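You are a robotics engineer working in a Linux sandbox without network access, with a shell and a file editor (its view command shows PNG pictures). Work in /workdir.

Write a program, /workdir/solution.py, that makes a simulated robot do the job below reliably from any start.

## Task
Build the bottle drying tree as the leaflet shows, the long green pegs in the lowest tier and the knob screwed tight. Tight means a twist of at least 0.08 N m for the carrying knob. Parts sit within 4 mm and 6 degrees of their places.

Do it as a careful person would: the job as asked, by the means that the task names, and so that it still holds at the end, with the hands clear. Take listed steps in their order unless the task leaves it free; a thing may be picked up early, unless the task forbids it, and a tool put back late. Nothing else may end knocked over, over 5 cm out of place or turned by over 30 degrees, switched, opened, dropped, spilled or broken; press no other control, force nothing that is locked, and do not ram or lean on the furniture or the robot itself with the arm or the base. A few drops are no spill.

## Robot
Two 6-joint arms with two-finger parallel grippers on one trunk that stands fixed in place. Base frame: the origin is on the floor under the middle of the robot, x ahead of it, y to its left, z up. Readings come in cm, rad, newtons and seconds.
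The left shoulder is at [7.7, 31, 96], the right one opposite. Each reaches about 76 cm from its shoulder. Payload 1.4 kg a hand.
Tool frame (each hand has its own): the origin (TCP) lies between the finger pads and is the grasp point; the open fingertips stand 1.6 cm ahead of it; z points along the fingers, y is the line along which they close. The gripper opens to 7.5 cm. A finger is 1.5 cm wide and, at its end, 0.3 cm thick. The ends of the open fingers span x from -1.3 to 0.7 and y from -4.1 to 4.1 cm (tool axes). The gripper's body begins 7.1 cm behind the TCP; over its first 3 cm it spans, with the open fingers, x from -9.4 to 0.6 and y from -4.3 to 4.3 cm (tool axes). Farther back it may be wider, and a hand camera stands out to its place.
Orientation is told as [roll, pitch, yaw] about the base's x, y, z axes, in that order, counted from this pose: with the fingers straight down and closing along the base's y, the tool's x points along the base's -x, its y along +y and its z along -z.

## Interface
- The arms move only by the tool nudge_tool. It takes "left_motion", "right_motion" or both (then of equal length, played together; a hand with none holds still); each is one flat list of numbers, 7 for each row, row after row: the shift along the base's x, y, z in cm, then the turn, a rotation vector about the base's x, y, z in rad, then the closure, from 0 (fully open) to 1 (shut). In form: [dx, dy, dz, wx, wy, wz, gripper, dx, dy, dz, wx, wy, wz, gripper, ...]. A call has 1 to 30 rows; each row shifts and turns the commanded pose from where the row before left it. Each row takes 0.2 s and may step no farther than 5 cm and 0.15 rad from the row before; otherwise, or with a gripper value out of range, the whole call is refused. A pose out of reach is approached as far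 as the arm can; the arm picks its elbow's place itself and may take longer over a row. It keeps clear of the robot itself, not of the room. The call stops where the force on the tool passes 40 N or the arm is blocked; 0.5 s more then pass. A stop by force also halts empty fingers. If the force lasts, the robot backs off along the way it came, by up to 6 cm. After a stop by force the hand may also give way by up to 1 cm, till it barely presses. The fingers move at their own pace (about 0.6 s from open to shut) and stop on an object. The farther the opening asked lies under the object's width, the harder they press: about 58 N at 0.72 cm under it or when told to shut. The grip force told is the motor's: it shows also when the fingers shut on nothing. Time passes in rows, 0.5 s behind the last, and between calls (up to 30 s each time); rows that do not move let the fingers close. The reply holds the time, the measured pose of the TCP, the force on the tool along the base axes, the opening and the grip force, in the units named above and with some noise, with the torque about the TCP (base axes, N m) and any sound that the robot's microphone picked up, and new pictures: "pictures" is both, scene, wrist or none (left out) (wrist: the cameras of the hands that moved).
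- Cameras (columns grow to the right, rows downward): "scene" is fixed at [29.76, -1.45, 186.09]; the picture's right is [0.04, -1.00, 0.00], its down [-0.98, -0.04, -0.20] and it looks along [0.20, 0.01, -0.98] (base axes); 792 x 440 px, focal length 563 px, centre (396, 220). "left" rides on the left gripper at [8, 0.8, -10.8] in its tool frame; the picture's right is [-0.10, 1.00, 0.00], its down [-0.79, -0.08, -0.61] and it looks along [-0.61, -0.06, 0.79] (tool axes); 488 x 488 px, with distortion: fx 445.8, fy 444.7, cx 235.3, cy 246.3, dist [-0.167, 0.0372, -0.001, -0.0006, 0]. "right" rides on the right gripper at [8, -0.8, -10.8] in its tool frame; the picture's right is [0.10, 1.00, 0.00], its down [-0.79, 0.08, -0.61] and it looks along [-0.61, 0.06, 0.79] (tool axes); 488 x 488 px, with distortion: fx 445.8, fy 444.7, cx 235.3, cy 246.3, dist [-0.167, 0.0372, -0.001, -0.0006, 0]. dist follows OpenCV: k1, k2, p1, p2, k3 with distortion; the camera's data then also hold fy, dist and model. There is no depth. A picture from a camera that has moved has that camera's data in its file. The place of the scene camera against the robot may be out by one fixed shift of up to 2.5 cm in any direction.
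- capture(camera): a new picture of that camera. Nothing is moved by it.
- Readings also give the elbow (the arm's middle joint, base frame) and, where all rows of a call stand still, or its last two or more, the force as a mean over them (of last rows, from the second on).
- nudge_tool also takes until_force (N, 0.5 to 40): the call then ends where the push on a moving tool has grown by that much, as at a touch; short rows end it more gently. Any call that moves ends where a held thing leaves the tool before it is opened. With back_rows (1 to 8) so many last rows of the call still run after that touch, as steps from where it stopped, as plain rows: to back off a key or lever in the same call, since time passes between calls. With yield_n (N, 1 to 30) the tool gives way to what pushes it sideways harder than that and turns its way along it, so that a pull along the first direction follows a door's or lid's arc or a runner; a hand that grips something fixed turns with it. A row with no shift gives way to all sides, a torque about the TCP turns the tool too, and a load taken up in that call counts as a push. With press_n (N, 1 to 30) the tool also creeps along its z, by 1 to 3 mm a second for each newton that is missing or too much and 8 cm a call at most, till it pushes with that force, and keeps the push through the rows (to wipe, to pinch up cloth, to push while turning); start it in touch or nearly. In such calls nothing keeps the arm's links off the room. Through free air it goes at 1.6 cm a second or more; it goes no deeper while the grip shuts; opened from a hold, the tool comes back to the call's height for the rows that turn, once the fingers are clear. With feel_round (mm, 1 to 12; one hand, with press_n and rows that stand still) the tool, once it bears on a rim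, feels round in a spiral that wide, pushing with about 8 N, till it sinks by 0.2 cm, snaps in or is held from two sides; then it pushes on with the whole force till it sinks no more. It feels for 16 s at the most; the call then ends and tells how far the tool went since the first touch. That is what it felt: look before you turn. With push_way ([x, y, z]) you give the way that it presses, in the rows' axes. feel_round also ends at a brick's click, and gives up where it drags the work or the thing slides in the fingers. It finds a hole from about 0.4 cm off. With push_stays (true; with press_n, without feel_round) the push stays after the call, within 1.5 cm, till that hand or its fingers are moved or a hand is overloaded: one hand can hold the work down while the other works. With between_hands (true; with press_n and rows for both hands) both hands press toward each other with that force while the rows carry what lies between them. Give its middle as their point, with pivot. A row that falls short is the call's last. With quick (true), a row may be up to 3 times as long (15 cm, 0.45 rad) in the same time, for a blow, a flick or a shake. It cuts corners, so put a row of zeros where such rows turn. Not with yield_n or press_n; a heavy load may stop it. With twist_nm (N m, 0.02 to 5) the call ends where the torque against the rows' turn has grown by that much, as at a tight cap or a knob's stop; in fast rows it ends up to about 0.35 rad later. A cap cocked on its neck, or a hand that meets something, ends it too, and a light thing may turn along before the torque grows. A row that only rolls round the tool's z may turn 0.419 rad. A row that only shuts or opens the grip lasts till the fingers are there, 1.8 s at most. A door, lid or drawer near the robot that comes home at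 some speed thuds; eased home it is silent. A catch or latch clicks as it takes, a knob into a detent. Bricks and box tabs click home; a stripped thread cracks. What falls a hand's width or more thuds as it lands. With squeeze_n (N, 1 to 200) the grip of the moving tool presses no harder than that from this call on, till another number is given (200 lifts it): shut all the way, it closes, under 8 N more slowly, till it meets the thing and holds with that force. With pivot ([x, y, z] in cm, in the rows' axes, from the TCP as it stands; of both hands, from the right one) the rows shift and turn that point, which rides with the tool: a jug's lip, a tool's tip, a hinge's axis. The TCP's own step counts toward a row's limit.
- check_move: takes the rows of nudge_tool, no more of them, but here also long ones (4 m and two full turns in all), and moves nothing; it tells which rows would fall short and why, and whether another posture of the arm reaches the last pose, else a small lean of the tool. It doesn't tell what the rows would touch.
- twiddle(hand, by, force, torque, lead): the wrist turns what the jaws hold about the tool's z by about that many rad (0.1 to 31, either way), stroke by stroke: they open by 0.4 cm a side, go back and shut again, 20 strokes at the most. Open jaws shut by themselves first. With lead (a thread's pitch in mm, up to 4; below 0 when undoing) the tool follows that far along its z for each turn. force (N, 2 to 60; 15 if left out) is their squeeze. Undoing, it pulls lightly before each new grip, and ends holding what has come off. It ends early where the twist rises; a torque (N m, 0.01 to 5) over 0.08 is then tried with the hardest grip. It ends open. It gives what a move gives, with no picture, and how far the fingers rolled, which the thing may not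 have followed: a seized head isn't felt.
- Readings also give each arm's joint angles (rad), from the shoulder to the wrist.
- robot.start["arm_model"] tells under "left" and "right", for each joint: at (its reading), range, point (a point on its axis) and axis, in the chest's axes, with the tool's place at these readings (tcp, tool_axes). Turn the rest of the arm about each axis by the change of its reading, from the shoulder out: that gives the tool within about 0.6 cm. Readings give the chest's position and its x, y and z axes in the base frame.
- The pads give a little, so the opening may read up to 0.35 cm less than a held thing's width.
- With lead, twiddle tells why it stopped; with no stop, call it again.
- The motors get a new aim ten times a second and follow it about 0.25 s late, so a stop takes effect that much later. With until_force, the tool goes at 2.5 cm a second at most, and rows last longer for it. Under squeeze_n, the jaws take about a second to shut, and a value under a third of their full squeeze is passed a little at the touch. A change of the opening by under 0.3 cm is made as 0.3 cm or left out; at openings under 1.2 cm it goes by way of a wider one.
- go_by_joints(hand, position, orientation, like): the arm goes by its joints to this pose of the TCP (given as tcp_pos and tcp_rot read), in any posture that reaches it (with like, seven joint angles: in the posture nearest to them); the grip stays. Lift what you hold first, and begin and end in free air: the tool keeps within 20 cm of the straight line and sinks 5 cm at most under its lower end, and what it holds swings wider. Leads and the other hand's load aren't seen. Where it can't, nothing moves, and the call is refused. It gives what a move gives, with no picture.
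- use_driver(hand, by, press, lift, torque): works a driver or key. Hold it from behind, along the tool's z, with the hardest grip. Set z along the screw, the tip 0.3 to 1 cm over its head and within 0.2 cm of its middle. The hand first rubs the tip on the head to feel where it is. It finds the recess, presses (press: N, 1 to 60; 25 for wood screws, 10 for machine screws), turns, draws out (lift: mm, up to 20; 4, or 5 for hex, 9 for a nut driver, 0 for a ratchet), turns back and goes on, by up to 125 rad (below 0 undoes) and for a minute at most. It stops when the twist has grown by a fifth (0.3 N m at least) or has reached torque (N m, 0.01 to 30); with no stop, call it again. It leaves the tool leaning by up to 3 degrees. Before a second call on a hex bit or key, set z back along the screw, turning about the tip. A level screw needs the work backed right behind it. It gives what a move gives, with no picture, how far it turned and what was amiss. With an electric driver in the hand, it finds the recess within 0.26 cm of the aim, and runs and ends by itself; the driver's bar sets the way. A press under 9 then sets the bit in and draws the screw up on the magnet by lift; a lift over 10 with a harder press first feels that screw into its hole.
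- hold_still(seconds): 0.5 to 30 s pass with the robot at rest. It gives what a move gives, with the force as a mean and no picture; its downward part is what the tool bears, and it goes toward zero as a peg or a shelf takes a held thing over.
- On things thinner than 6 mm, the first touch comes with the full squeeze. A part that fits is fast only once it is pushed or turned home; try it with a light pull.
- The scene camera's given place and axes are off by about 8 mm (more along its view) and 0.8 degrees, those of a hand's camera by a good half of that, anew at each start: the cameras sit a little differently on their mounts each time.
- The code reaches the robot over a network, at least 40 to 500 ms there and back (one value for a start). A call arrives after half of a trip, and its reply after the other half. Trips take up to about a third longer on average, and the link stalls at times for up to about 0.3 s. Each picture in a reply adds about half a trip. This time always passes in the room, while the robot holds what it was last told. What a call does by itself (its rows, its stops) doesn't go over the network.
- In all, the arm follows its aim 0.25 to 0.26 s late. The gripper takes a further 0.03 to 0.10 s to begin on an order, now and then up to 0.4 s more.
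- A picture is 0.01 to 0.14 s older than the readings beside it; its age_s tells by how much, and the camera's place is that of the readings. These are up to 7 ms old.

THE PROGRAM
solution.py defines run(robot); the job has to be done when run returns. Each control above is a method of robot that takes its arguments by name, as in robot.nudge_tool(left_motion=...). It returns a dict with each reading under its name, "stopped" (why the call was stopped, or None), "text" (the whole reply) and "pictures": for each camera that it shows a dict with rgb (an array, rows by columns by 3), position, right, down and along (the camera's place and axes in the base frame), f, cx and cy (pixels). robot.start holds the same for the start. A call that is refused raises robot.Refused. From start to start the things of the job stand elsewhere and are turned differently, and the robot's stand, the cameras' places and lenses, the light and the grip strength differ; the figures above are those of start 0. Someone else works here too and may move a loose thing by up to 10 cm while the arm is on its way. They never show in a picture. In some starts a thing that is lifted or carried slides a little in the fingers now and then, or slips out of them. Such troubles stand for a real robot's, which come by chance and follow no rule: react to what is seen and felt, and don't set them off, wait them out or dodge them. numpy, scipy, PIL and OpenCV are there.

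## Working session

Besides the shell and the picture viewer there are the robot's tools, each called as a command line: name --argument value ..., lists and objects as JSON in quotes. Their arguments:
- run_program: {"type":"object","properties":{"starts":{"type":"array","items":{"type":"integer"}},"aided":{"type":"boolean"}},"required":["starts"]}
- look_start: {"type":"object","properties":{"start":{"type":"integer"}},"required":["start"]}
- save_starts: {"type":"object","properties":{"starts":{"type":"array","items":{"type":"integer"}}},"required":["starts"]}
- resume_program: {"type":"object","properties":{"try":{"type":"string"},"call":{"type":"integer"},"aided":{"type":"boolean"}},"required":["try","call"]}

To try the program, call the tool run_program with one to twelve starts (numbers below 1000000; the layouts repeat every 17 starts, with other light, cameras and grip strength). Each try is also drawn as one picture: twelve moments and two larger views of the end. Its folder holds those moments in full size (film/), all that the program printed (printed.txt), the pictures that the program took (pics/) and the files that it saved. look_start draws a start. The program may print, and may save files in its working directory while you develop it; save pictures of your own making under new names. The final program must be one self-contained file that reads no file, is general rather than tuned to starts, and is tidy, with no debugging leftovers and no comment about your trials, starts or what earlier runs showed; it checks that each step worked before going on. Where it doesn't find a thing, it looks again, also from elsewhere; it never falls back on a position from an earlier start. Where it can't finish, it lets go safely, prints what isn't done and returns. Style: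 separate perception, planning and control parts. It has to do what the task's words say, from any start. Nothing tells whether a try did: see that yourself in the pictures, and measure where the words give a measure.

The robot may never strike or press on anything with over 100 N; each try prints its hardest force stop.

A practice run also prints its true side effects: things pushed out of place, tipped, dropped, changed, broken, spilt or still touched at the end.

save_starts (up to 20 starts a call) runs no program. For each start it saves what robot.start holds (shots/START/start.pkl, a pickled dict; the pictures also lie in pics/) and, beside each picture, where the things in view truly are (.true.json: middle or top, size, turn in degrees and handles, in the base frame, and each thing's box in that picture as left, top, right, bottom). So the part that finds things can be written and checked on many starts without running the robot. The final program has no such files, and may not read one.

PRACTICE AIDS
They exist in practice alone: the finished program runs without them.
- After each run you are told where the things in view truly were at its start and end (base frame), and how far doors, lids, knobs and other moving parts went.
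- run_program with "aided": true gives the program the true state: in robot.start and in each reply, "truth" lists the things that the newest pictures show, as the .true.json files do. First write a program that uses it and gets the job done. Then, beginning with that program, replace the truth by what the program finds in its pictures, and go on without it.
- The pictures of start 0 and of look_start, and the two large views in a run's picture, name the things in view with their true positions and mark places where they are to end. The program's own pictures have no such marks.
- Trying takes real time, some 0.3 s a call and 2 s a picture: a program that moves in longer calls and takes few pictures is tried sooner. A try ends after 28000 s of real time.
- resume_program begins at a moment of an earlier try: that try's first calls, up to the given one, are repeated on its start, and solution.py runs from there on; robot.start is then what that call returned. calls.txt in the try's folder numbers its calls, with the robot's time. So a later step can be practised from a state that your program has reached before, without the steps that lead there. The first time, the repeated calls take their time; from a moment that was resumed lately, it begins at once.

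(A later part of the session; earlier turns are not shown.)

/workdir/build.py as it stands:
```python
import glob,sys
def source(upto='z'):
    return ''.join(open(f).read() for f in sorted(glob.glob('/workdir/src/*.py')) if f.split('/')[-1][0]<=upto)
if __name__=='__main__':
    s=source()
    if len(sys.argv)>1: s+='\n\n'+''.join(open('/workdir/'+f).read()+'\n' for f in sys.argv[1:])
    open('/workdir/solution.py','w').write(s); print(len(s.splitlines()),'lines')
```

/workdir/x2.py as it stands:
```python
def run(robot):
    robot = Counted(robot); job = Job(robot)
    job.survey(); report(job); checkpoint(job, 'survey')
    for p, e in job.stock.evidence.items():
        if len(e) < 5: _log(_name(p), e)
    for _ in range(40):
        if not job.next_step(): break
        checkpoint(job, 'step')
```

View /workdir/runs/011_start11/film.png

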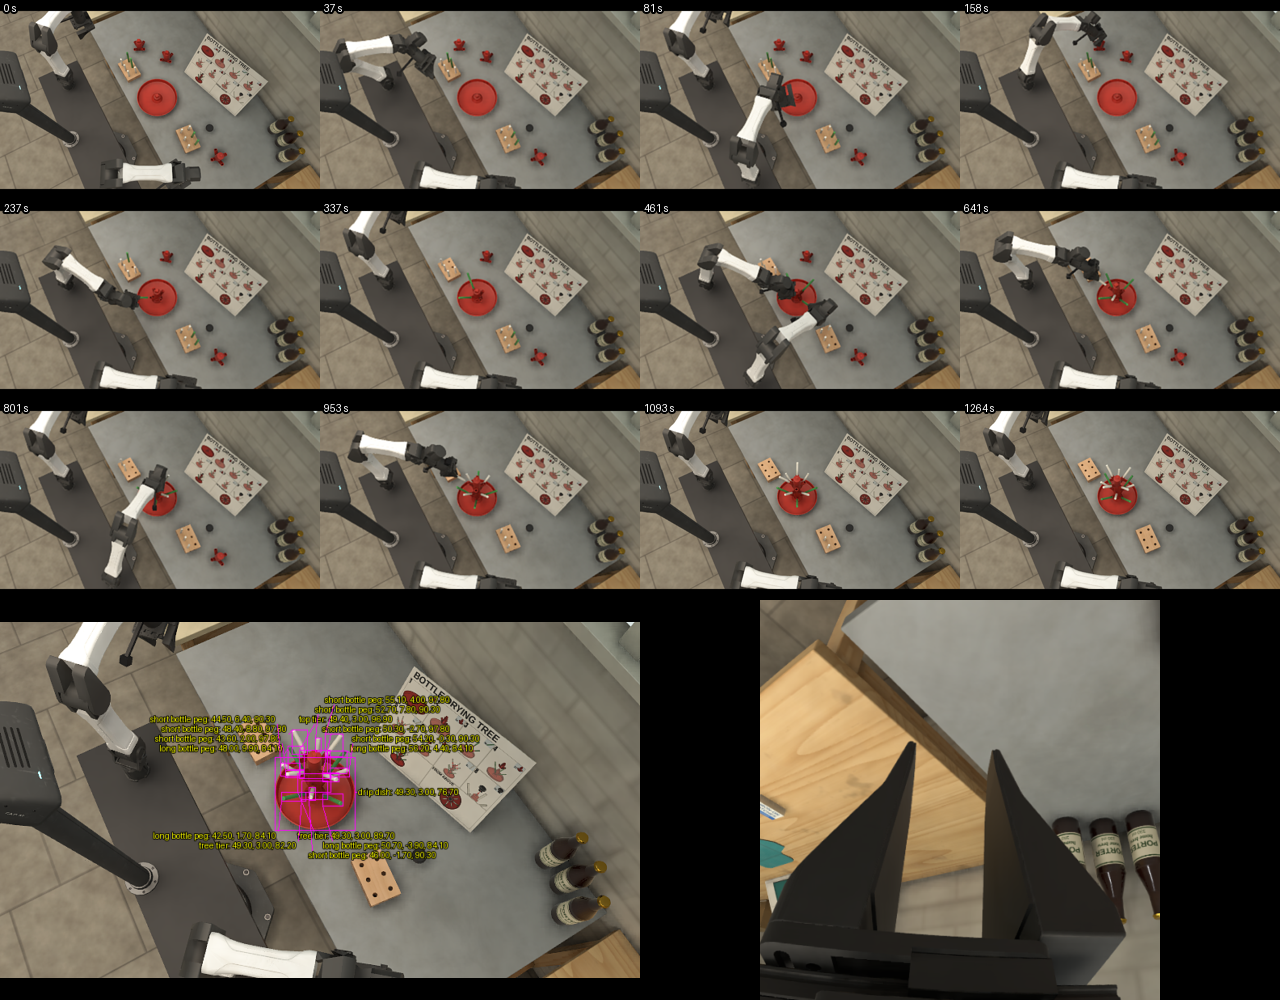

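```bash
cd /workdir && wc -l src/*.py hooks.py x2.py build.py && cat src/a_geometry.py src/b_parts.py
```

```text
  126 src/a_geometry.py
  222 src/b_parts.py
  109 src/c_arm.py
  201 src/d_world.py
  324 src/e_vision.py
   68 src/f_stock.py
  217 src/g_planning.py
  148 src/h_control.py
  293 src/i_job.py
   58 hooks.py
    8 x2.py
    7 build.py
 1781 total
import contextlib

import cv2
import numpy as np
from scipy.sparse.csgraph import dijkstra
from scipy.spatial.transform import Rotation

# =============================================================================
# Geometry (lengths in cm, angles in rad, poses as 4 x 4 matrices)
# =============================================================================

EX, EY, EZ = np.eye(3)
QUARTER = np.pi / 2


def unit(v):
    v = np.asarray(v, float)
    return v / np.maximum(np.linalg.norm(v, axis=-1, keepdims=True), 1e-12)


def cross(a, b):
    a, b = np.asarray(a), np.asarray(b)
    return np.stack([a[..., 1] * b[..., 2] - a[..., 2] * b[..., 1],
                     a[..., 2] * b[..., 0] - a[..., 0] * b[..., 2],
                     a[..., 0] * b[..., 1] - a[..., 1] * b[..., 0]], -1)


def skew(v):
    return np.array([[0.0, -v[2], v[1]], [v[2], 0.0, -v[0]], [-v[1], v[0], 0.0]])


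def rot(vector):
    """Rotation matrix of a rotation vector."""
    return cv2.Rodrigues(np.asarray(vector, float).reshape(3, 1))[0]


def rotvec(matrix):
    return Rotation.from_matrix(matrix).as_rotvec()


def pose(rotation=np.eye(3), place=(0.0, 0.0, 0.0)):
    out = np.eye(4)
    out[:3, :3], out[:3, 3] = rotation, place
    return out


def turns(axis, angles):
    """Rotation matrices about one of the base axes."""
    angles = np.asarray(angles, float)
    i, j = (axis + 1) % 3, (axis + 2) % 3
    out = np.zeros(angles.shape + (3, 3))
    out[..., axis, axis] = 1
    out[..., i, i] = out[..., j, j] = np.cos(angles)
    out[..., j, i], out[..., i, j] = np.sin(angles), -np.sin(angles)
    return out


def poses(rotations, places):
    out = np.zeros(np.broadcast_shapes(np.shape(rotations)[:-2], np.shape(places)[:-1]) + (4, 4))
    out[..., :3, :3], out[..., :3, 3], out[..., 3, 3] = rotations, places, 1
    return out


def shift(*vector):
    return pose(place=np.ravel(vector))


def spin(vector):
    return pose(rot(vector))


def inv(frame):
    return pose(frame[:3, :3].T, -frame[:3, :3].T @ frame[:3, 3])


def carry(frame, points):
    return np.asarray(points, float) @ frame[:3, :3].T + frame[:3, 3]


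def stepped(frame, step):
    """The frame shifted by step[:3] and turned about its origin by step[3:], in its parent's axes."""
    return pose(rot(step[3:]) @ frame[:3, :3], frame[:3, 3] + step[:3])


def gap(target, frame):
    """The step that takes frame to target."""
    return np.r_[target[:3, 3] - frame[:3, 3], rotvec(target[:3, :3] @ frame[:3, :3].T)]


def lever(arm):
    """Turns a step about one point into the same step about a point that lies `arm` from it."""
    out = np.eye(6)
    out[:3, 3:] = -skew(arm)
    return out


def both(rotation):
    """Turns the shift and the turn of a step alike."""
    return np.kron(np.eye(2), rotation)


def orthonormal(matrix):
    u, _, vt = np.linalg.svd(matrix)
    return u @ vt


def aligning(a, b):
    """The least rotation that turns direction a into direction b."""
    axis = cross(a, b)
    return rot(unit(axis) * np.arctan2(np.linalg.norm(axis), np.dot(a, b)))


def angle_between(a, b):
    return float(np.arctan2(np.linalg.norm(cross(a, b)), np.dot(a, b)))


def wrap(angle, period=2 * np.pi):
    return (angle + period / 2) % period - period / 2


def heading(frame):
    return float(np.arctan2(frame[1, 0] - frame[0, 1], frame[0, 0] + frame[1, 1]))


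def upright(x, y, z, yaw):
    return pose(rot(EZ * yaw), (x, y, z))


# =============================================================================
# Shapes: solids for hiding and clearance, edges for the cameras
# =============================================================================

class Solids:
    """Boxes, and cylinders along their own z. A bore below zero marks a box."""

    def __init__(self, frames=(), halves=(), bores=()):
        self.frames = np.reshape(frames, (-1, 4, 4))
        self.halves = np.reshape(halves, (-1, 3))
        self.bores = np.reshape(bores, -1)

    def __add__(self, other):
        return Solids(np.r_[self.frames, other.frames], np.r_[self.halves, other.halves], np.r_[self.bores, other.bores])

    def moved(self, frame):
        return Solids(frame @ self.frames, self.halves, self.bores)

    def clearance(self, centres, radii, enough=4.0):
        """The gap between each ball and the nearest solid, counted up to `enough`."""
        points = centres.reshape(-1, 3)
        radii = np.broadcast_to(radii, centres.shape[:-1]).ravel()
        gaps = np.full(len(points), float(enough))
        lows, highs = (points - (radii + enough)[:, None]).T.copy(), (points + (radii + enough)[:, None]).T.copy()
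        for frame, half, bore in zip(self.frames, self.halves, self.bores):
            span = np.abs(frame[:3, :3]) @ half
            near = np.flatnonzero(lows[2] < frame[2, 3] + span[2])
            for k in range(3):
                near = near[(lows[k, near] < frame[k, 3] + span[k]) & (highs[k, near] > frame[k, 3] - span[k])]
            local = (points[near] - frame[:3, 3]) @ frame[:3, :3]
            over = np.abs(local) - half
            if bore >= 0:
                radial = np.hypot(local[:, 0], local[:, 1])
                over = np.c_[np.maximum(radial - half[0], bore - radial if bore else -np.inf), over[:, 2]]
            distance = np.linalg.norm(np.maximum(over, 0), axis=1) + np.minimum(over.max(1), 0)
            gaps[near] = np.minimum(gaps[near], distance - radii[near])
        return gaps.reshape(centres.shape[:-1])

    def hide(self, points, eye, slack=0.04):
        """For each point, whether a solid lies between it and the eye."""
        axes, origins = self.frames[:, :3, :3], self.frames[:, None, :3, 3]
        start = (points - origins) @ axes
        ray = (eye - points) @ axes
        ray = np.where(np.abs(ray) < 1e-9, 1e-9, ray)
        half = self.halves[:, None] - slack
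        near, far = (-half - start) / ray, (half - start) / ray
        enter = np.maximum(np.minimum(near, far).max(2), 0)
        leave = np.minimum(np.maximum(near, far).min(2), 1)
        a, b, c = ((u[..., :2] * v[..., :2]).sum(2) for u, v in ((ray, ray), (start, ray), (start, start)))
        root = np.sqrt(np.maximum(b * b - a * (c - half[..., 0] ** 2), 0))
        bore = self.bores[:, None]
        enter = np.where(bore >= 0, np.maximum(enter, (-b - root) / a), enter)
        leave = np.where(bore >= 0, np.minimum(leave, (-b + root) / a), leave)
        widest = np.maximum(*(a * t * t + 2 * b * t + c for t in (enter, leave)))
        return ((enter < leave) & ((bore <= 0) | (widest > (bore + slack) ** 2))).any(0)


def block(middle, half, rotation=np.eye(3)):
    return Solids(pose(rotation, middle), half, -1.0)


def rod(a, b, radius, bore=0.0):
    a, b = np.array(a, float), np.array(b, float)
    axis = unit(b - a)
    return Solids(pose(aligning(EZ, axis * (1 if axis[2] >= 0 else -1)), (a + b) / 2),
                  (radius, radius, np.linalg.norm(b - a) / 2), bore)


class Shape:
    """A part in its own frame, standing on z = 0."""

    def __init__(self, colour, girth, spacing=0.35):
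        self.colour, self.girth, self.spacing = colour, girth, spacing
        self.solids = Solids()
        self.points, self.tangents, self.core = np.zeros((3, 0, 3))
        self.flanks = []

    def _edge(self, points, tangents):
        self.points = np.r_[self.points, points]
        self.tangents = np.r_[self.tangents, np.broadcast_to(tangents, points.shape)]

    def _along(self, a, b):
        count = max(2, round(np.linalg.norm(b - a) / self.spacing))
        return a + ((np.arange(count) + 0.5) / count)[:, None] * (b - a)

    def bar(self, a, b):
        self._edge(self._along(a, b), unit(b - a))

    def ring(self, centre, radius, axis=EZ):
        count = int(np.clip(2 * np.pi * radius / self.spacing, 14, 110))
        angles = np.arange(count) * 2 * np.pi / count
        spokes = np.c_[np.cos(angles), np.sin(angles), np.zeros(count)] @ aligning(EZ, axis).T
        self._edge(centre + radius * spokes, cross(axis, spokes))

    def flank(self, a, b, radius):
        self.flanks.append((a, b, radius))
        self.core = np.r_[self.core, self._along(a, b)[1::2]]

    def square(self, frame, half_x, half_y, low, high=None):
        """The edges of a rectangle at one height, or of the block between two heights."""
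        corners = np.array([[1, 1], [-1, 1], [-1, -1], [1, -1]]) * [half_x, half_y]
        for here, there in zip(corners, np.roll(corners, 1, 0)):
            for z in (low,) if high is None else (low, high):
                self.bar(*carry(frame, [[*here, z], [*there, z]]))
            if high is not None:
                self.bar(*carry(frame, [[*here, low], [*here, high]]))

    def outline(self, eye):
        """Points on the edges, and the edges' directions, as seen from the eye."""
        points, tangents = [self.points], [self.tangents]
        for a, b, radius in self.flanks:
            axis = unit(b - a)
            toward = eye - a - axis * np.dot(eye - a, axis)
            lean = radius / max(np.linalg.norm(toward), radius)
            for sign in (1, -1):
                out = radius * (lean * unit(toward) + sign * np.sqrt(1 - lean * lean) * cross(axis, unit(toward)))
                points.append(self._along(a, b) + out)
                tangents.append(np.broadcast_to(axis, points[-1].shape))
        return np.vstack(points), np.vstack(tangents)


# =============================================================================
# The parts of the kit
# =============================================================================

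DISH_RADIUS, DISH_RIM, DISH_FLOOR, DISH_BOSS = 12.2, 2.83, 0.72, 3.5
COLUMN_RADIUS, COLUMN_HEIGHT = 1.9, 7.5
PLUG_HALF, PLUG_HEIGHT, PLUG_CHAMFER = 1.0, 2.0, 0.24
STUD_RADIUS, STUD_HEIGHT = 0.54, 1.4
SOCKET_TILT, SOCKET_MOUTH, SOCKET_DEPTH = np.radians(40), (4.29, 0.0, 3.59), 2.4
SOCKET_OUTER, SOCKET_INNER = 0.95, 0.615
PEG_RADIUS, PEG_LENGTHS = 0.6, {"green": 13.0, "white": 9.5}
RACK_HALF, RACK_HEIGHT, RACK_FLOOR = (7.0, 4.6), 3.2, 0.8
RACK_HOLES = [(x, y) for x in (-4.6, 0.0, 4.6) for y in (-2.4, 2.4)]
KNOB_RADIUS, KNOB_HEIGHT, KNOB_STEM, KNOB_STEM_RADIUS = 2.17, 3.0, 1.95, 1.15

MOUTHS = [spin(EZ * k * QUARTER) @ pose(rot(EY * SOCKET_TILT), SOCKET_MOUTH) for k in range(4)]


def add_plug(shape, frame):
    shoulder, top = PLUG_HEIGHT - PLUG_CHAMFER, PLUG_HALF - PLUG_CHAMFER
    shape.solids += block(EZ * shoulder / 2, (PLUG_HALF, PLUG_HALF, shoulder / 2)).moved(frame)
    shape.solids += block(EZ * PLUG_HEIGHT / 2, (top, top, PLUG_HEIGHT / 2)).moved(frame)
    shape.square(frame, PLUG_HALF, PLUG_HALF, 0.0, shoulder)
    shape.square(frame, top, top, PLUG_HEIGHT)
    return shape


def add_stud(shape, frame):
    foot, top = carry(frame, [0 * EZ, STUD_HEIGHT * EZ])
    shape.solids += rod(foot, top, STUD_RADIUS)
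    shape.flank(foot, top, STUD_RADIUS)
    shape.ring(top, STUD_RADIUS)
    shape.ring(foot, STUD_RADIUS)
    return shape


def dish_shape():
    shape = Shape("red", 2 * DISH_RADIUS)
    shape.solids += rod(0 * EZ, DISH_FLOOR * EZ, 11.65) + rod(DISH_FLOOR * EZ, 1.8 * EZ, 11.75, 11.4)
    shape.solids += rod(1.8 * EZ, DISH_RIM * EZ, 12.05, 11.8) + rod(0 * EZ, DISH_BOSS * EZ, 2.065)
    for height, radius in ((DISH_RIM, DISH_RADIUS), (DISH_RIM, 11.84), (DISH_FLOOR, 11.256), (0.0, 11.65),
                           (DISH_FLOOR, 3.4), (1.8, 2.065), (DISH_BOSS, 2.065)):
        shape.ring(height * EZ, radius)
    shape.flank(1.8 * EZ, DISH_BOSS * EZ, 2.065)
    shape.core = turns(2, np.arange(24) * np.pi / 12) @ [11.0, 0.0, 2.0]
    return shape


def tier_shape():
    shape = Shape("red", 8.0)
    shape.solids += rod(0 * EZ, COLUMN_HEIGHT * EZ, COLUMN_RADIUS)
    shape.flank(0 * EZ, COLUMN_HEIGHT * EZ, COLUMN_RADIUS)
    for height in (0.0, COLUMN_HEIGHT):
        shape.ring(height * EZ, COLUMN_RADIUS)
    for mouth in MOUTHS:
        end, axis = mouth[:3, 3], mouth[:3, 2]
        shape.solids += rod(end - 3.7 * axis, end, SOCKET_OUTER)
        shape.flank(end - 3.4 * axis, end - 0.1 * axis, SOCKET_OUTER)
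        shape.ring(end, SOCKET_OUTER, axis)
        shape.ring(end, SOCKET_INNER, axis)
    return shape


def peg_shape(colour):
    shape, length = Shape(colour, 2 * PEG_RADIUS, 0.25), PEG_LENGTHS[colour]
    shape.solids += rod(0.1 * EZ, (length - 0.1) * EZ, PEG_RADIUS)
    shape.flank(0.15 * EZ, (length - 0.15) * EZ, PEG_RADIUS)
    for height in (0.07, length - 0.07):
        shape.ring(height * EZ, PEG_RADIUS - 0.03)
    return shape


def rack_shape():
    shape = Shape("wood", 2 * RACK_HALF[1])
    shape.solids += block(EZ * RACK_HEIGHT / 2, (*RACK_HALF, RACK_HEIGHT / 2))
    shape.square(np.eye(4), *RACK_HALF, 0.0, RACK_HEIGHT)
    shape.core = np.array([(x, y, RACK_HEIGHT) for x in (-6.3, -2.3, 2.3, 6.3) for y in (-4.0, 0.0, 4.0)])
    return shape


def knob_shape():
    shape = Shape("black", 2 * KNOB_RADIUS, 0.25)
    shape.solids += rod(0 * EZ, KNOB_STEM * EZ, KNOB_STEM_RADIUS) + rod(KNOB_STEM * EZ, KNOB_HEIGHT * EZ, KNOB_RADIUS)
    shape.flank(KNOB_STEM * EZ, KNOB_HEIGHT * EZ, KNOB_RADIUS)
    shape.flank(0 * EZ, KNOB_STEM * EZ, KNOB_STEM_RADIUS)
    for height, radius in ((0.0, KNOB_STEM_RADIUS), (KNOB_STEM, KNOB_RADIUS), (KNOB_HEIGHT, KNOB_RADIUS)):
        shape.ring(height * EZ, radius)
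    return shape


DISH_SEAT = shift(EZ * DISH_BOSS)
TIER_SEAT = upright(0.0, 0.0, COLUMN_HEIGHT, np.pi / 4)
PEG_SEATS = [mouth @ shift(-EZ * SOCKET_DEPTH) for mouth in MOUTHS]
SHAPES = {"bare dish": dish_shape(), "dish": add_plug(dish_shape(), DISH_SEAT),
          "bare tier": tier_shape(), "tier": add_plug(tier_shape(), TIER_SEAT),
          "top tier": add_stud(tier_shape(), TIER_SEAT),
          "plug": add_plug(Shape("red", 2.0, 0.2), np.eye(4)), "stud": add_stud(Shape("red", 1.0, 0.2), np.eye(4)),
          "peg": peg_shape("green"), "green": peg_shape("green"), "white": peg_shape("white"),
          "rack": rack_shape(), "knob": knob_shape()}
```

```bash
cd /workdir && cat src/c_arm.py src/d_world.py
```

```text
# =============================================================================
# The arm's kinematics
# =============================================================================

SIDES = ("left", "right")
REAL_JOINTS = [0, 1, 3, 4, 5, 6]
FINGERS_DOWN = np.diag([-1.0, 1.0, -1.0])
SHOULDER_OUT, UPPER_ARM, FOREARM, WRIST_DROP = 2.0, 26.4, np.array([24.5, 0.0, 6.0]), 7.4
TCP_FROM_WRIST = np.array([4.4, 0.0, 16.63])
FULL_OPENING = 7.5


class Chain:
    """One arm as its maker describes it. All methods also take stacks of postures."""

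    def __init__(self, start, side):
        model = start["arm_model"][side]
        first, second = np.array(model["point"][:2])
        self.root = np.array(start["chest position"]) + [first[0], first[1], second[2]]
        self.sense = np.sign(model["axis"][0][2])
        self.low, self.high = np.array(model["range"])[REAL_JOINTS].T

    def links(self, q):
        """The frames of the six links; the last is the tool's."""
        q = np.moveaxis(np.asarray(q, float), -1, 0)
        turret = turns(2, self.sense * q[0])
        upper = turret @ turns(1, q[1])
        fore = turret @ turns(1, q[1] + q[2] - QUARTER)
        bracket = turret @ turns(1, q[1] + q[2] + q[3] - np.pi)
        swivel = bracket @ turns(0, -self.sense * (q[4] - QUARTER))
        tool = swivel @ turns(2, -self.sense * q[5]) @ FINGERS_DOWN
        shoulder = self.root + turret[..., 0] * SHOULDER_OUT
        elbow = shoulder + upper[..., 2] * UPPER_ARM
        knuckle = elbow + fore @ FOREARM
        wrist = knuckle - bracket[..., 2] * WRIST_DROP
        return [poses(turret, self.root), poses(upper, shoulder), poses(fore, elbow), poses(bracket, knuckle),
                poses(swivel, wrist), poses(tool, wrist + tool @ TCP_FROM_WRIST)]

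    def tool(self, q):
        return self.links(q)[5]

    def axes(self, q):
        """Points on the joints' axes, their directions, and the link frames, for one posture."""
        links = self.links(q)
        points = np.array([links[k][:3, 3] for k in (0, 1, 2, 3, 4, 4)])
        across = links[0][:3, 1]
        return points, np.array([self.sense * EZ, across, across, across, -self.sense * links[3][:3, 0],
                                 self.sense * links[5][:3, 2]]), links

    def jacobian(self, q):
        points, axes, links = self.axes(q)
        return np.vstack([cross(axes, links[5][:3, 3] - points).T, axes.T])

    def gravity(self, q):
        """The torque in N m that the arm's weight puts on each joint."""
        points, axes, links = self.axes(q)
        centres = np.array([points[0], points[1:3].mean(0), points[2:4].mean(0), points[3:5].mean(0), points[4],
                            carry(links[5], (-4.0, 0.0, -9.0))])
        weights = np.array([0.0, 1.3, 0.9, 0.45, 0.35, 0.75])[:, None] * [0.0, 0.0, -0.0981]
        return np.array([cross(centres[k:] - points[k], weights[k:]).sum(0) @ axes[k] for k in range(6)])

    def solve(self, tool):
        """The posture for a tool pose; one that is out of reach comes out with a straight elbow."""
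        wrist = tool[..., :3, 3] - tool[..., :3, :3] @ TCP_FROM_WRIST - self.root
        azimuth = np.arctan2(wrist[..., 1], wrist[..., 0])
        m = turns(2, -azimuth) @ tool[..., :3, :3] @ FINGERS_DOWN
        pitch = np.arctan2(m[..., 0, 2], m[..., 2, 2])
        lean, roll = -np.arcsin(np.clip(m[..., 1, 2], -1, 1)), np.arctan2(m[..., 1, 0], m[..., 1, 1])
        out = np.hypot(wrist[..., 0], wrist[..., 1]) - SHOULDER_OUT + WRIST_DROP * np.sin(pitch)
        up = wrist[..., 2] + WRIST_DROP * np.cos(pitch)
        length = np.linalg.norm(FOREARM)
        bend = np.arccos(np.clip((out ** 2 + up ** 2 - UPPER_ARM ** 2 - length ** 2) / (2 * UPPER_ARM * length), -1, 1))
        shoulder = np.arctan2(out, up) - np.arctan2(length * np.sin(bend), UPPER_ARM + length * np.cos(bend))
        elbow = bend + np.arctan2(FOREARM[2], FOREARM[0])
        return np.stack([self.sense * azimuth, shoulder, elbow, wrap(pitch + np.pi - shoulder - elbow),
                         QUARTER - self.sense * lean, -self.sense * roll], -1)


def finger_balls():
    """Balls (x, y, z, radius) that fill the finger on the tool's +y side, its pad lying in y = 0."""
    balls = []
    for z, back, thickness in ((1.4, -0.9, 0.4), (0.5, -1.7, 0.55), (-0.5, -2.8, 0.8), (-1.6, -4.0, 1.25),
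                               (-2.8, -5.4, 1.8), (-4.2, -7.6, 2.4), (-5.6, -9.4, 2.7)):
        radius = thickness / 2
        count = int(np.ceil((0.6 - back - thickness) / max(0.9, 1.2 * radius))) + 1
        balls += [(x, radius, z, radius) for x in np.linspace(0.6 - radius, back + radius, count)]
    return np.array(balls)


def ball_row(a, b, radius, count):
    return np.c_[np.linspace(a, b, count), np.full(count, radius)]


FINGER_BALLS = finger_balls()
PALM_BALLS = np.vstack([ball_row((x, -2.9, -7.2), (x, 2.9, -7.2), 1.7, 4) for x in (-8.0, -5.6, -3.2, -0.8)]
                       + [ball_row((-4.4, 0, -10.5), (-4.4, 0, -18.0), 3.1, 4),
                          ball_row((-1.0, 0, -12.3), (6.8, 0, -12.3), 0.9, 7)])
LINK_BALLS = {1: ball_row((0, 0, 8.0), (0, 0, UPPER_ARM), 4.2, 5),
              2: np.r_[ball_row((3.0, 0, 5.0), FOREARM, 3.8, 6)],
              3: ball_row((4.5, 0, -WRIST_DROP), (8.0, 0, -WRIST_DROP), 3.4, 2)}
FINGER_SOLIDS = (block((-0.35, 0.25, 0.6), (1.1, 0.35, 1.1)) + block((-1.1, 0.55, -1.0), (1.8, 0.65, 1.0))
                 + block((-2.4, 1.0, -3.0), (3.1, 1.1, 1.1)) + block((-4.4, 1.35, -5.4), (5.1, 1.45, 1.4)))
PALM_SOLIDS = (block((-4.4, 0, -7.2), (5.1, 4.4, 1.7)) + rod((-4.4, 0, -8.5), (-4.4, 0, -20.0), 3.1)
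               + block((3.0, 0, -12.6), (4.6, 0.9, 0.6)))
LINK_SOLIDS = {1: rod((0, 0, -4.0), (0, 0, UPPER_ARM + 4), 4.2), 2: rod((0, 0, 5.0), FOREARM + 3.5 * EX, 3.8),
               3: rod((3.0, 0, -WRIST_DROP), (10.0, 0, -WRIST_DROP), 3.4)}
MIRROR = spin(EX * np.pi) @ np.diag([1.0, 1.0, -1.0, 1.0])


# =============================================================================
# Perception 1: what is known of the world, kept by a Kalman filter
# =============================================================================

TABLE_HEIGHT = 74.0


def spread_of(across, height, tilt, yaw):
    """The variances of a pose in its parent's axes."""
    return np.diag(np.square([across, across, height, tilt, tilt, yaw]))


class Body:
    """A rigid thing whose pose is known, up to some error, relative to its parent."""

    def __init__(self, world, kind, parent, local, spread):
        self.world, self.kind = world, kind
        self.slot = world.enrol(self, 6)
        self.attach(parent, local, spread)

    @property
    def shape(self):
        return SHAPES[self.kind]

    def attach(self, parent, local, spread):
        self.parent, self.local = parent, local
        cov = self.world.cov
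        cov[self.slot], cov[:, self.slot] = 0.0, 0.0
        cov[self.slot, self.slot] = spread

    def loosen(self, spread, pivot=(0.0, 0.0, 0.0)):
        """Allows for an unseen move about a point of the body."""
        arm = lever(-self.local[:3, :3] @ pivot)
        self.world.cov[self.slot, self.slot] += arm @ spread @ arm.T

    def correct(self, step):
        self.local = stepped(self.local, step)

    def pose(self):
        return self.local if self.parent is None else self.parent.pose() @ self.local

    def sensitivity(self):
        """How the pose in the base frame follows from the errors that the filter keeps."""
        out, axes = np.zeros((6, len(self.world.cov))), np.eye(3)
        if self.parent is not None:
            axes = self.parent.pose()[:3, :3]
            out = lever(axes @ self.local[:3, 3]) @ self.parent.sensitivity()
        out[:, self.slot] = both(axes)
        return out

    def rests_on(self, other):
        return self is other or (isinstance(self.parent, Body) and self.parent.rests_on(other))

    def solids(self):
        return self.shape.solids.moved(self.pose())


class Arm:
    """An arm as it truly is: its readings, and the errors that set the links off from them."""

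    OFFSET, DRIFT, LASH, FLEX, BASE = slice(0, 6), slice(6, 12), slice(12, 18), slice(18, 21), slice(21, 27)
    DRIFT_SIZE = np.array([1.5, 2.0, 2.5, 3.0, 3.0, 3.0]) * 1e-3
    DRIFT_RANGE = 0.8

    def __init__(self, world, start, side):
        self.world, self.side, self.chain = world, side, Chain(start, side)
        self.slot = world.enrol(self, 27)
        self.errors = np.zeros(27)
        self.errors[self.FLEX] = [0.001, 0.0015, 0.003]
        sigmas = np.r_[0.02, 0.02, 0.02, 0.07, 0.03, 0.04, self.DRIFT_SIZE, np.full(6, 1e-3), 1e-3, 1.5e-3, 2e-3,
                       2.0, 2.0, 2.0, 0.005, 0.005, 0.002]
        world.cov[self.slot, self.slot] = np.diag(sigmas ** 2)
        self.reading, self.drive, self.opening = None, np.zeros(6), FULL_OPENING
        self.take(start)
        self.mount = inv(self.chain.tool(self.reading)) @ camera_pose(start["pictures"][side])
        self.camera = Body(world, "camera", self, self.mount, spread_of(0.4, 0.5, 0.008, 0.008))
        world.fuse(self.sensitivity(), np.diag([1.5 ** -2] * 3 + [0.0] * 3), np.zeros(6))

    def take(self, reply):
        """Takes in new readings; the finely told place of the tool sharpens the rounded joint angles."""
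        q = np.array(reply[self.side + "_joint angles"], float)[REAL_JOINTS]
        told = pose(Rotation.from_euler("xyz", reply[self.side + "_tcp_rot"]).as_matrix() @ FINGERS_DOWN,
                    reply[self.side + "_tcp_pos"])
        weights = np.array([0.04] * 3 + [0.7] * 3)
        rows = weights[:, None] * self.chain.jacobian(q)
        q += np.linalg.solve(rows.T @ rows + np.eye(6), rows.T @ (weights * gap(told, self.chain.tool(q))))
        self.opening = reply[self.side + "_grip_width"]
        self._moved_to(q)

    def take_camera(self, picture):
        """Takes in the readings that the place of the hand's camera stands for."""
        self._moved_to(self.chain.solve(camera_pose(picture) @ inv(self.mount)))

    def _moved_to(self, q):
        if self.reading is not None and np.linalg.norm(q - self.reading) > 0.003:
            self._fade(np.exp(-np.linalg.norm(q - self.reading) / self.DRIFT_RANGE))
        self.reading, self.terms = q, self.error_terms(q, self.drive)

    def _fade(self, kept):
        index = np.arange(self.slot.start, self.slot.stop)[self.DRIFT]
        cov = self.world.cov
        self.errors[self.DRIFT] *= kept
        cov[index] *= kept
        cov[:, index] *= kept
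        cov[index, index] += (1 - kept ** 2) * self.DRIFT_SIZE ** 2

    def error_terms(self, q, drive):
        return np.c_[np.eye(6), np.eye(6), np.diag(drive), np.diag(self.chain.gravity(q))[:, 1:4]]

    def correct(self, step):
        self.errors += step

    def base(self):
        return stepped(shift(self.chain.root), self.errors[self.BASE]) @ shift(-self.chain.root)

    def posture(self):
        return self.reading + self.terms @ self.errors[:21]

    def reading_for(self, posture, drive):
        return posture - self.error_terms(posture, drive) @ self.errors[:21]

    def solve(self, tool):
        return self.chain.solve(inv(self.base()) @ tool)

    def tool(self, posture):
        return self.base() @ self.chain.tool(posture)

    def pose(self):
        return self.tool(self.posture())

    def jacobian(self, posture):
        return both(self.base()[:3, :3]) @ self.chain.jacobian(posture)

    def sensitivity(self):
        out = np.zeros((6, len(self.world.cov)))
        out[:, self.slot] = np.c_[self.jacobian(self.posture()) @ self.terms,
                                  lever(self.pose()[:3, 3] - self.chain.root)]
        return out

    def hand_solids(self, opening):
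        finger = FINGER_SOLIDS.moved(shift(EY * opening / 2))
        return finger + finger.moved(MIRROR) + PALM_SOLIDS

    def solids(self, with_camera=True):
        links = self.base() @ np.array(self.chain.links(self.posture()))
        solids = self.hand_solids(self.opening).moved(links[5])
        for link, shape in LINK_SOLIDS.items():
            solids += shape.moved(links[link])
        return solids + block(-1.5 * EZ, (1.4, 1.4, 1.4)).moved(self.camera.pose()) if with_camera else solids


def camera_pose(picture):
    return pose(orthonormal(np.c_[picture["right"], picture["down"], picture["along"]]), picture["position"])


class World:
    """The arms, the cameras and the parts, with one covariance for all their errors."""

    def __init__(self, start):
        self.members, self.cov, self.parts = [], np.zeros((0, 0)), []
        self.arms = {side: Arm(self, start, side) for side in SIDES}
        self.scene_camera = Body(self, "camera", None, camera_pose(start["pictures"]["scene"]),
                                 spread_of(1.5, 1.8, 0.012, 0.012))
        self.table = Body(self, "table", None, shift(EZ * TABLE_HEIGHT), spread_of(0.0, 0.7, 0.0005, 0.0))
        self.furniture = block((70.0, 0.0, -2.0), (45.0, 110.0, 2.0)) + block((-8.0, 0.0, 0.0), (20.0, 24.0, 19.0))

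    def enrol(self, member, size):
        self.members.append(member)
        self.cov = np.pad(self.cov, (0, size))
        return slice(len(self.cov) - size, len(self.cov))

    def add(self, kind, parent, local, spread):
        self.parts.append(Body(self, kind, parent, local, spread))
        return self.parts[-1]

    def of_kind(self, *kinds):
        return [part for part in self.parts if part.kind in kinds]

    def held_by(self, arm):
        return next((part for part in self.parts if part.parent is arm), None)

    def solids(self, without=()):
        return sum((part.solids() for part in self.parts if part not in without), Solids())

    def relation(self, frame, body):
        """The body's pose in another's frame, how it follows from the filter's errors, and its variances."""
        here, there = frame.pose(), body.pose()
        rows = both(here[:3, :3].T) @ (body.sensitivity() - lever(there[:3, 3] - here[:3, 3]) @ frame.sensitivity())
        return inv(here) @ there, rows, rows @ self.cov @ rows.T

    def fuse(self, rows, information, pull):
        """Takes in a measurement of rows @ errors, given as its information and information times value."""
        shared = self.cov @ rows.T
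        gain = shared @ np.linalg.inv(np.eye(len(rows)) + information @ rows @ shared)
        step = gain @ pull
        self.cov -= gain @ information @ shared.T
        self.cov = (self.cov + self.cov.T) / 2
        for member in self.members:
            member.correct(step[member.slot])
```

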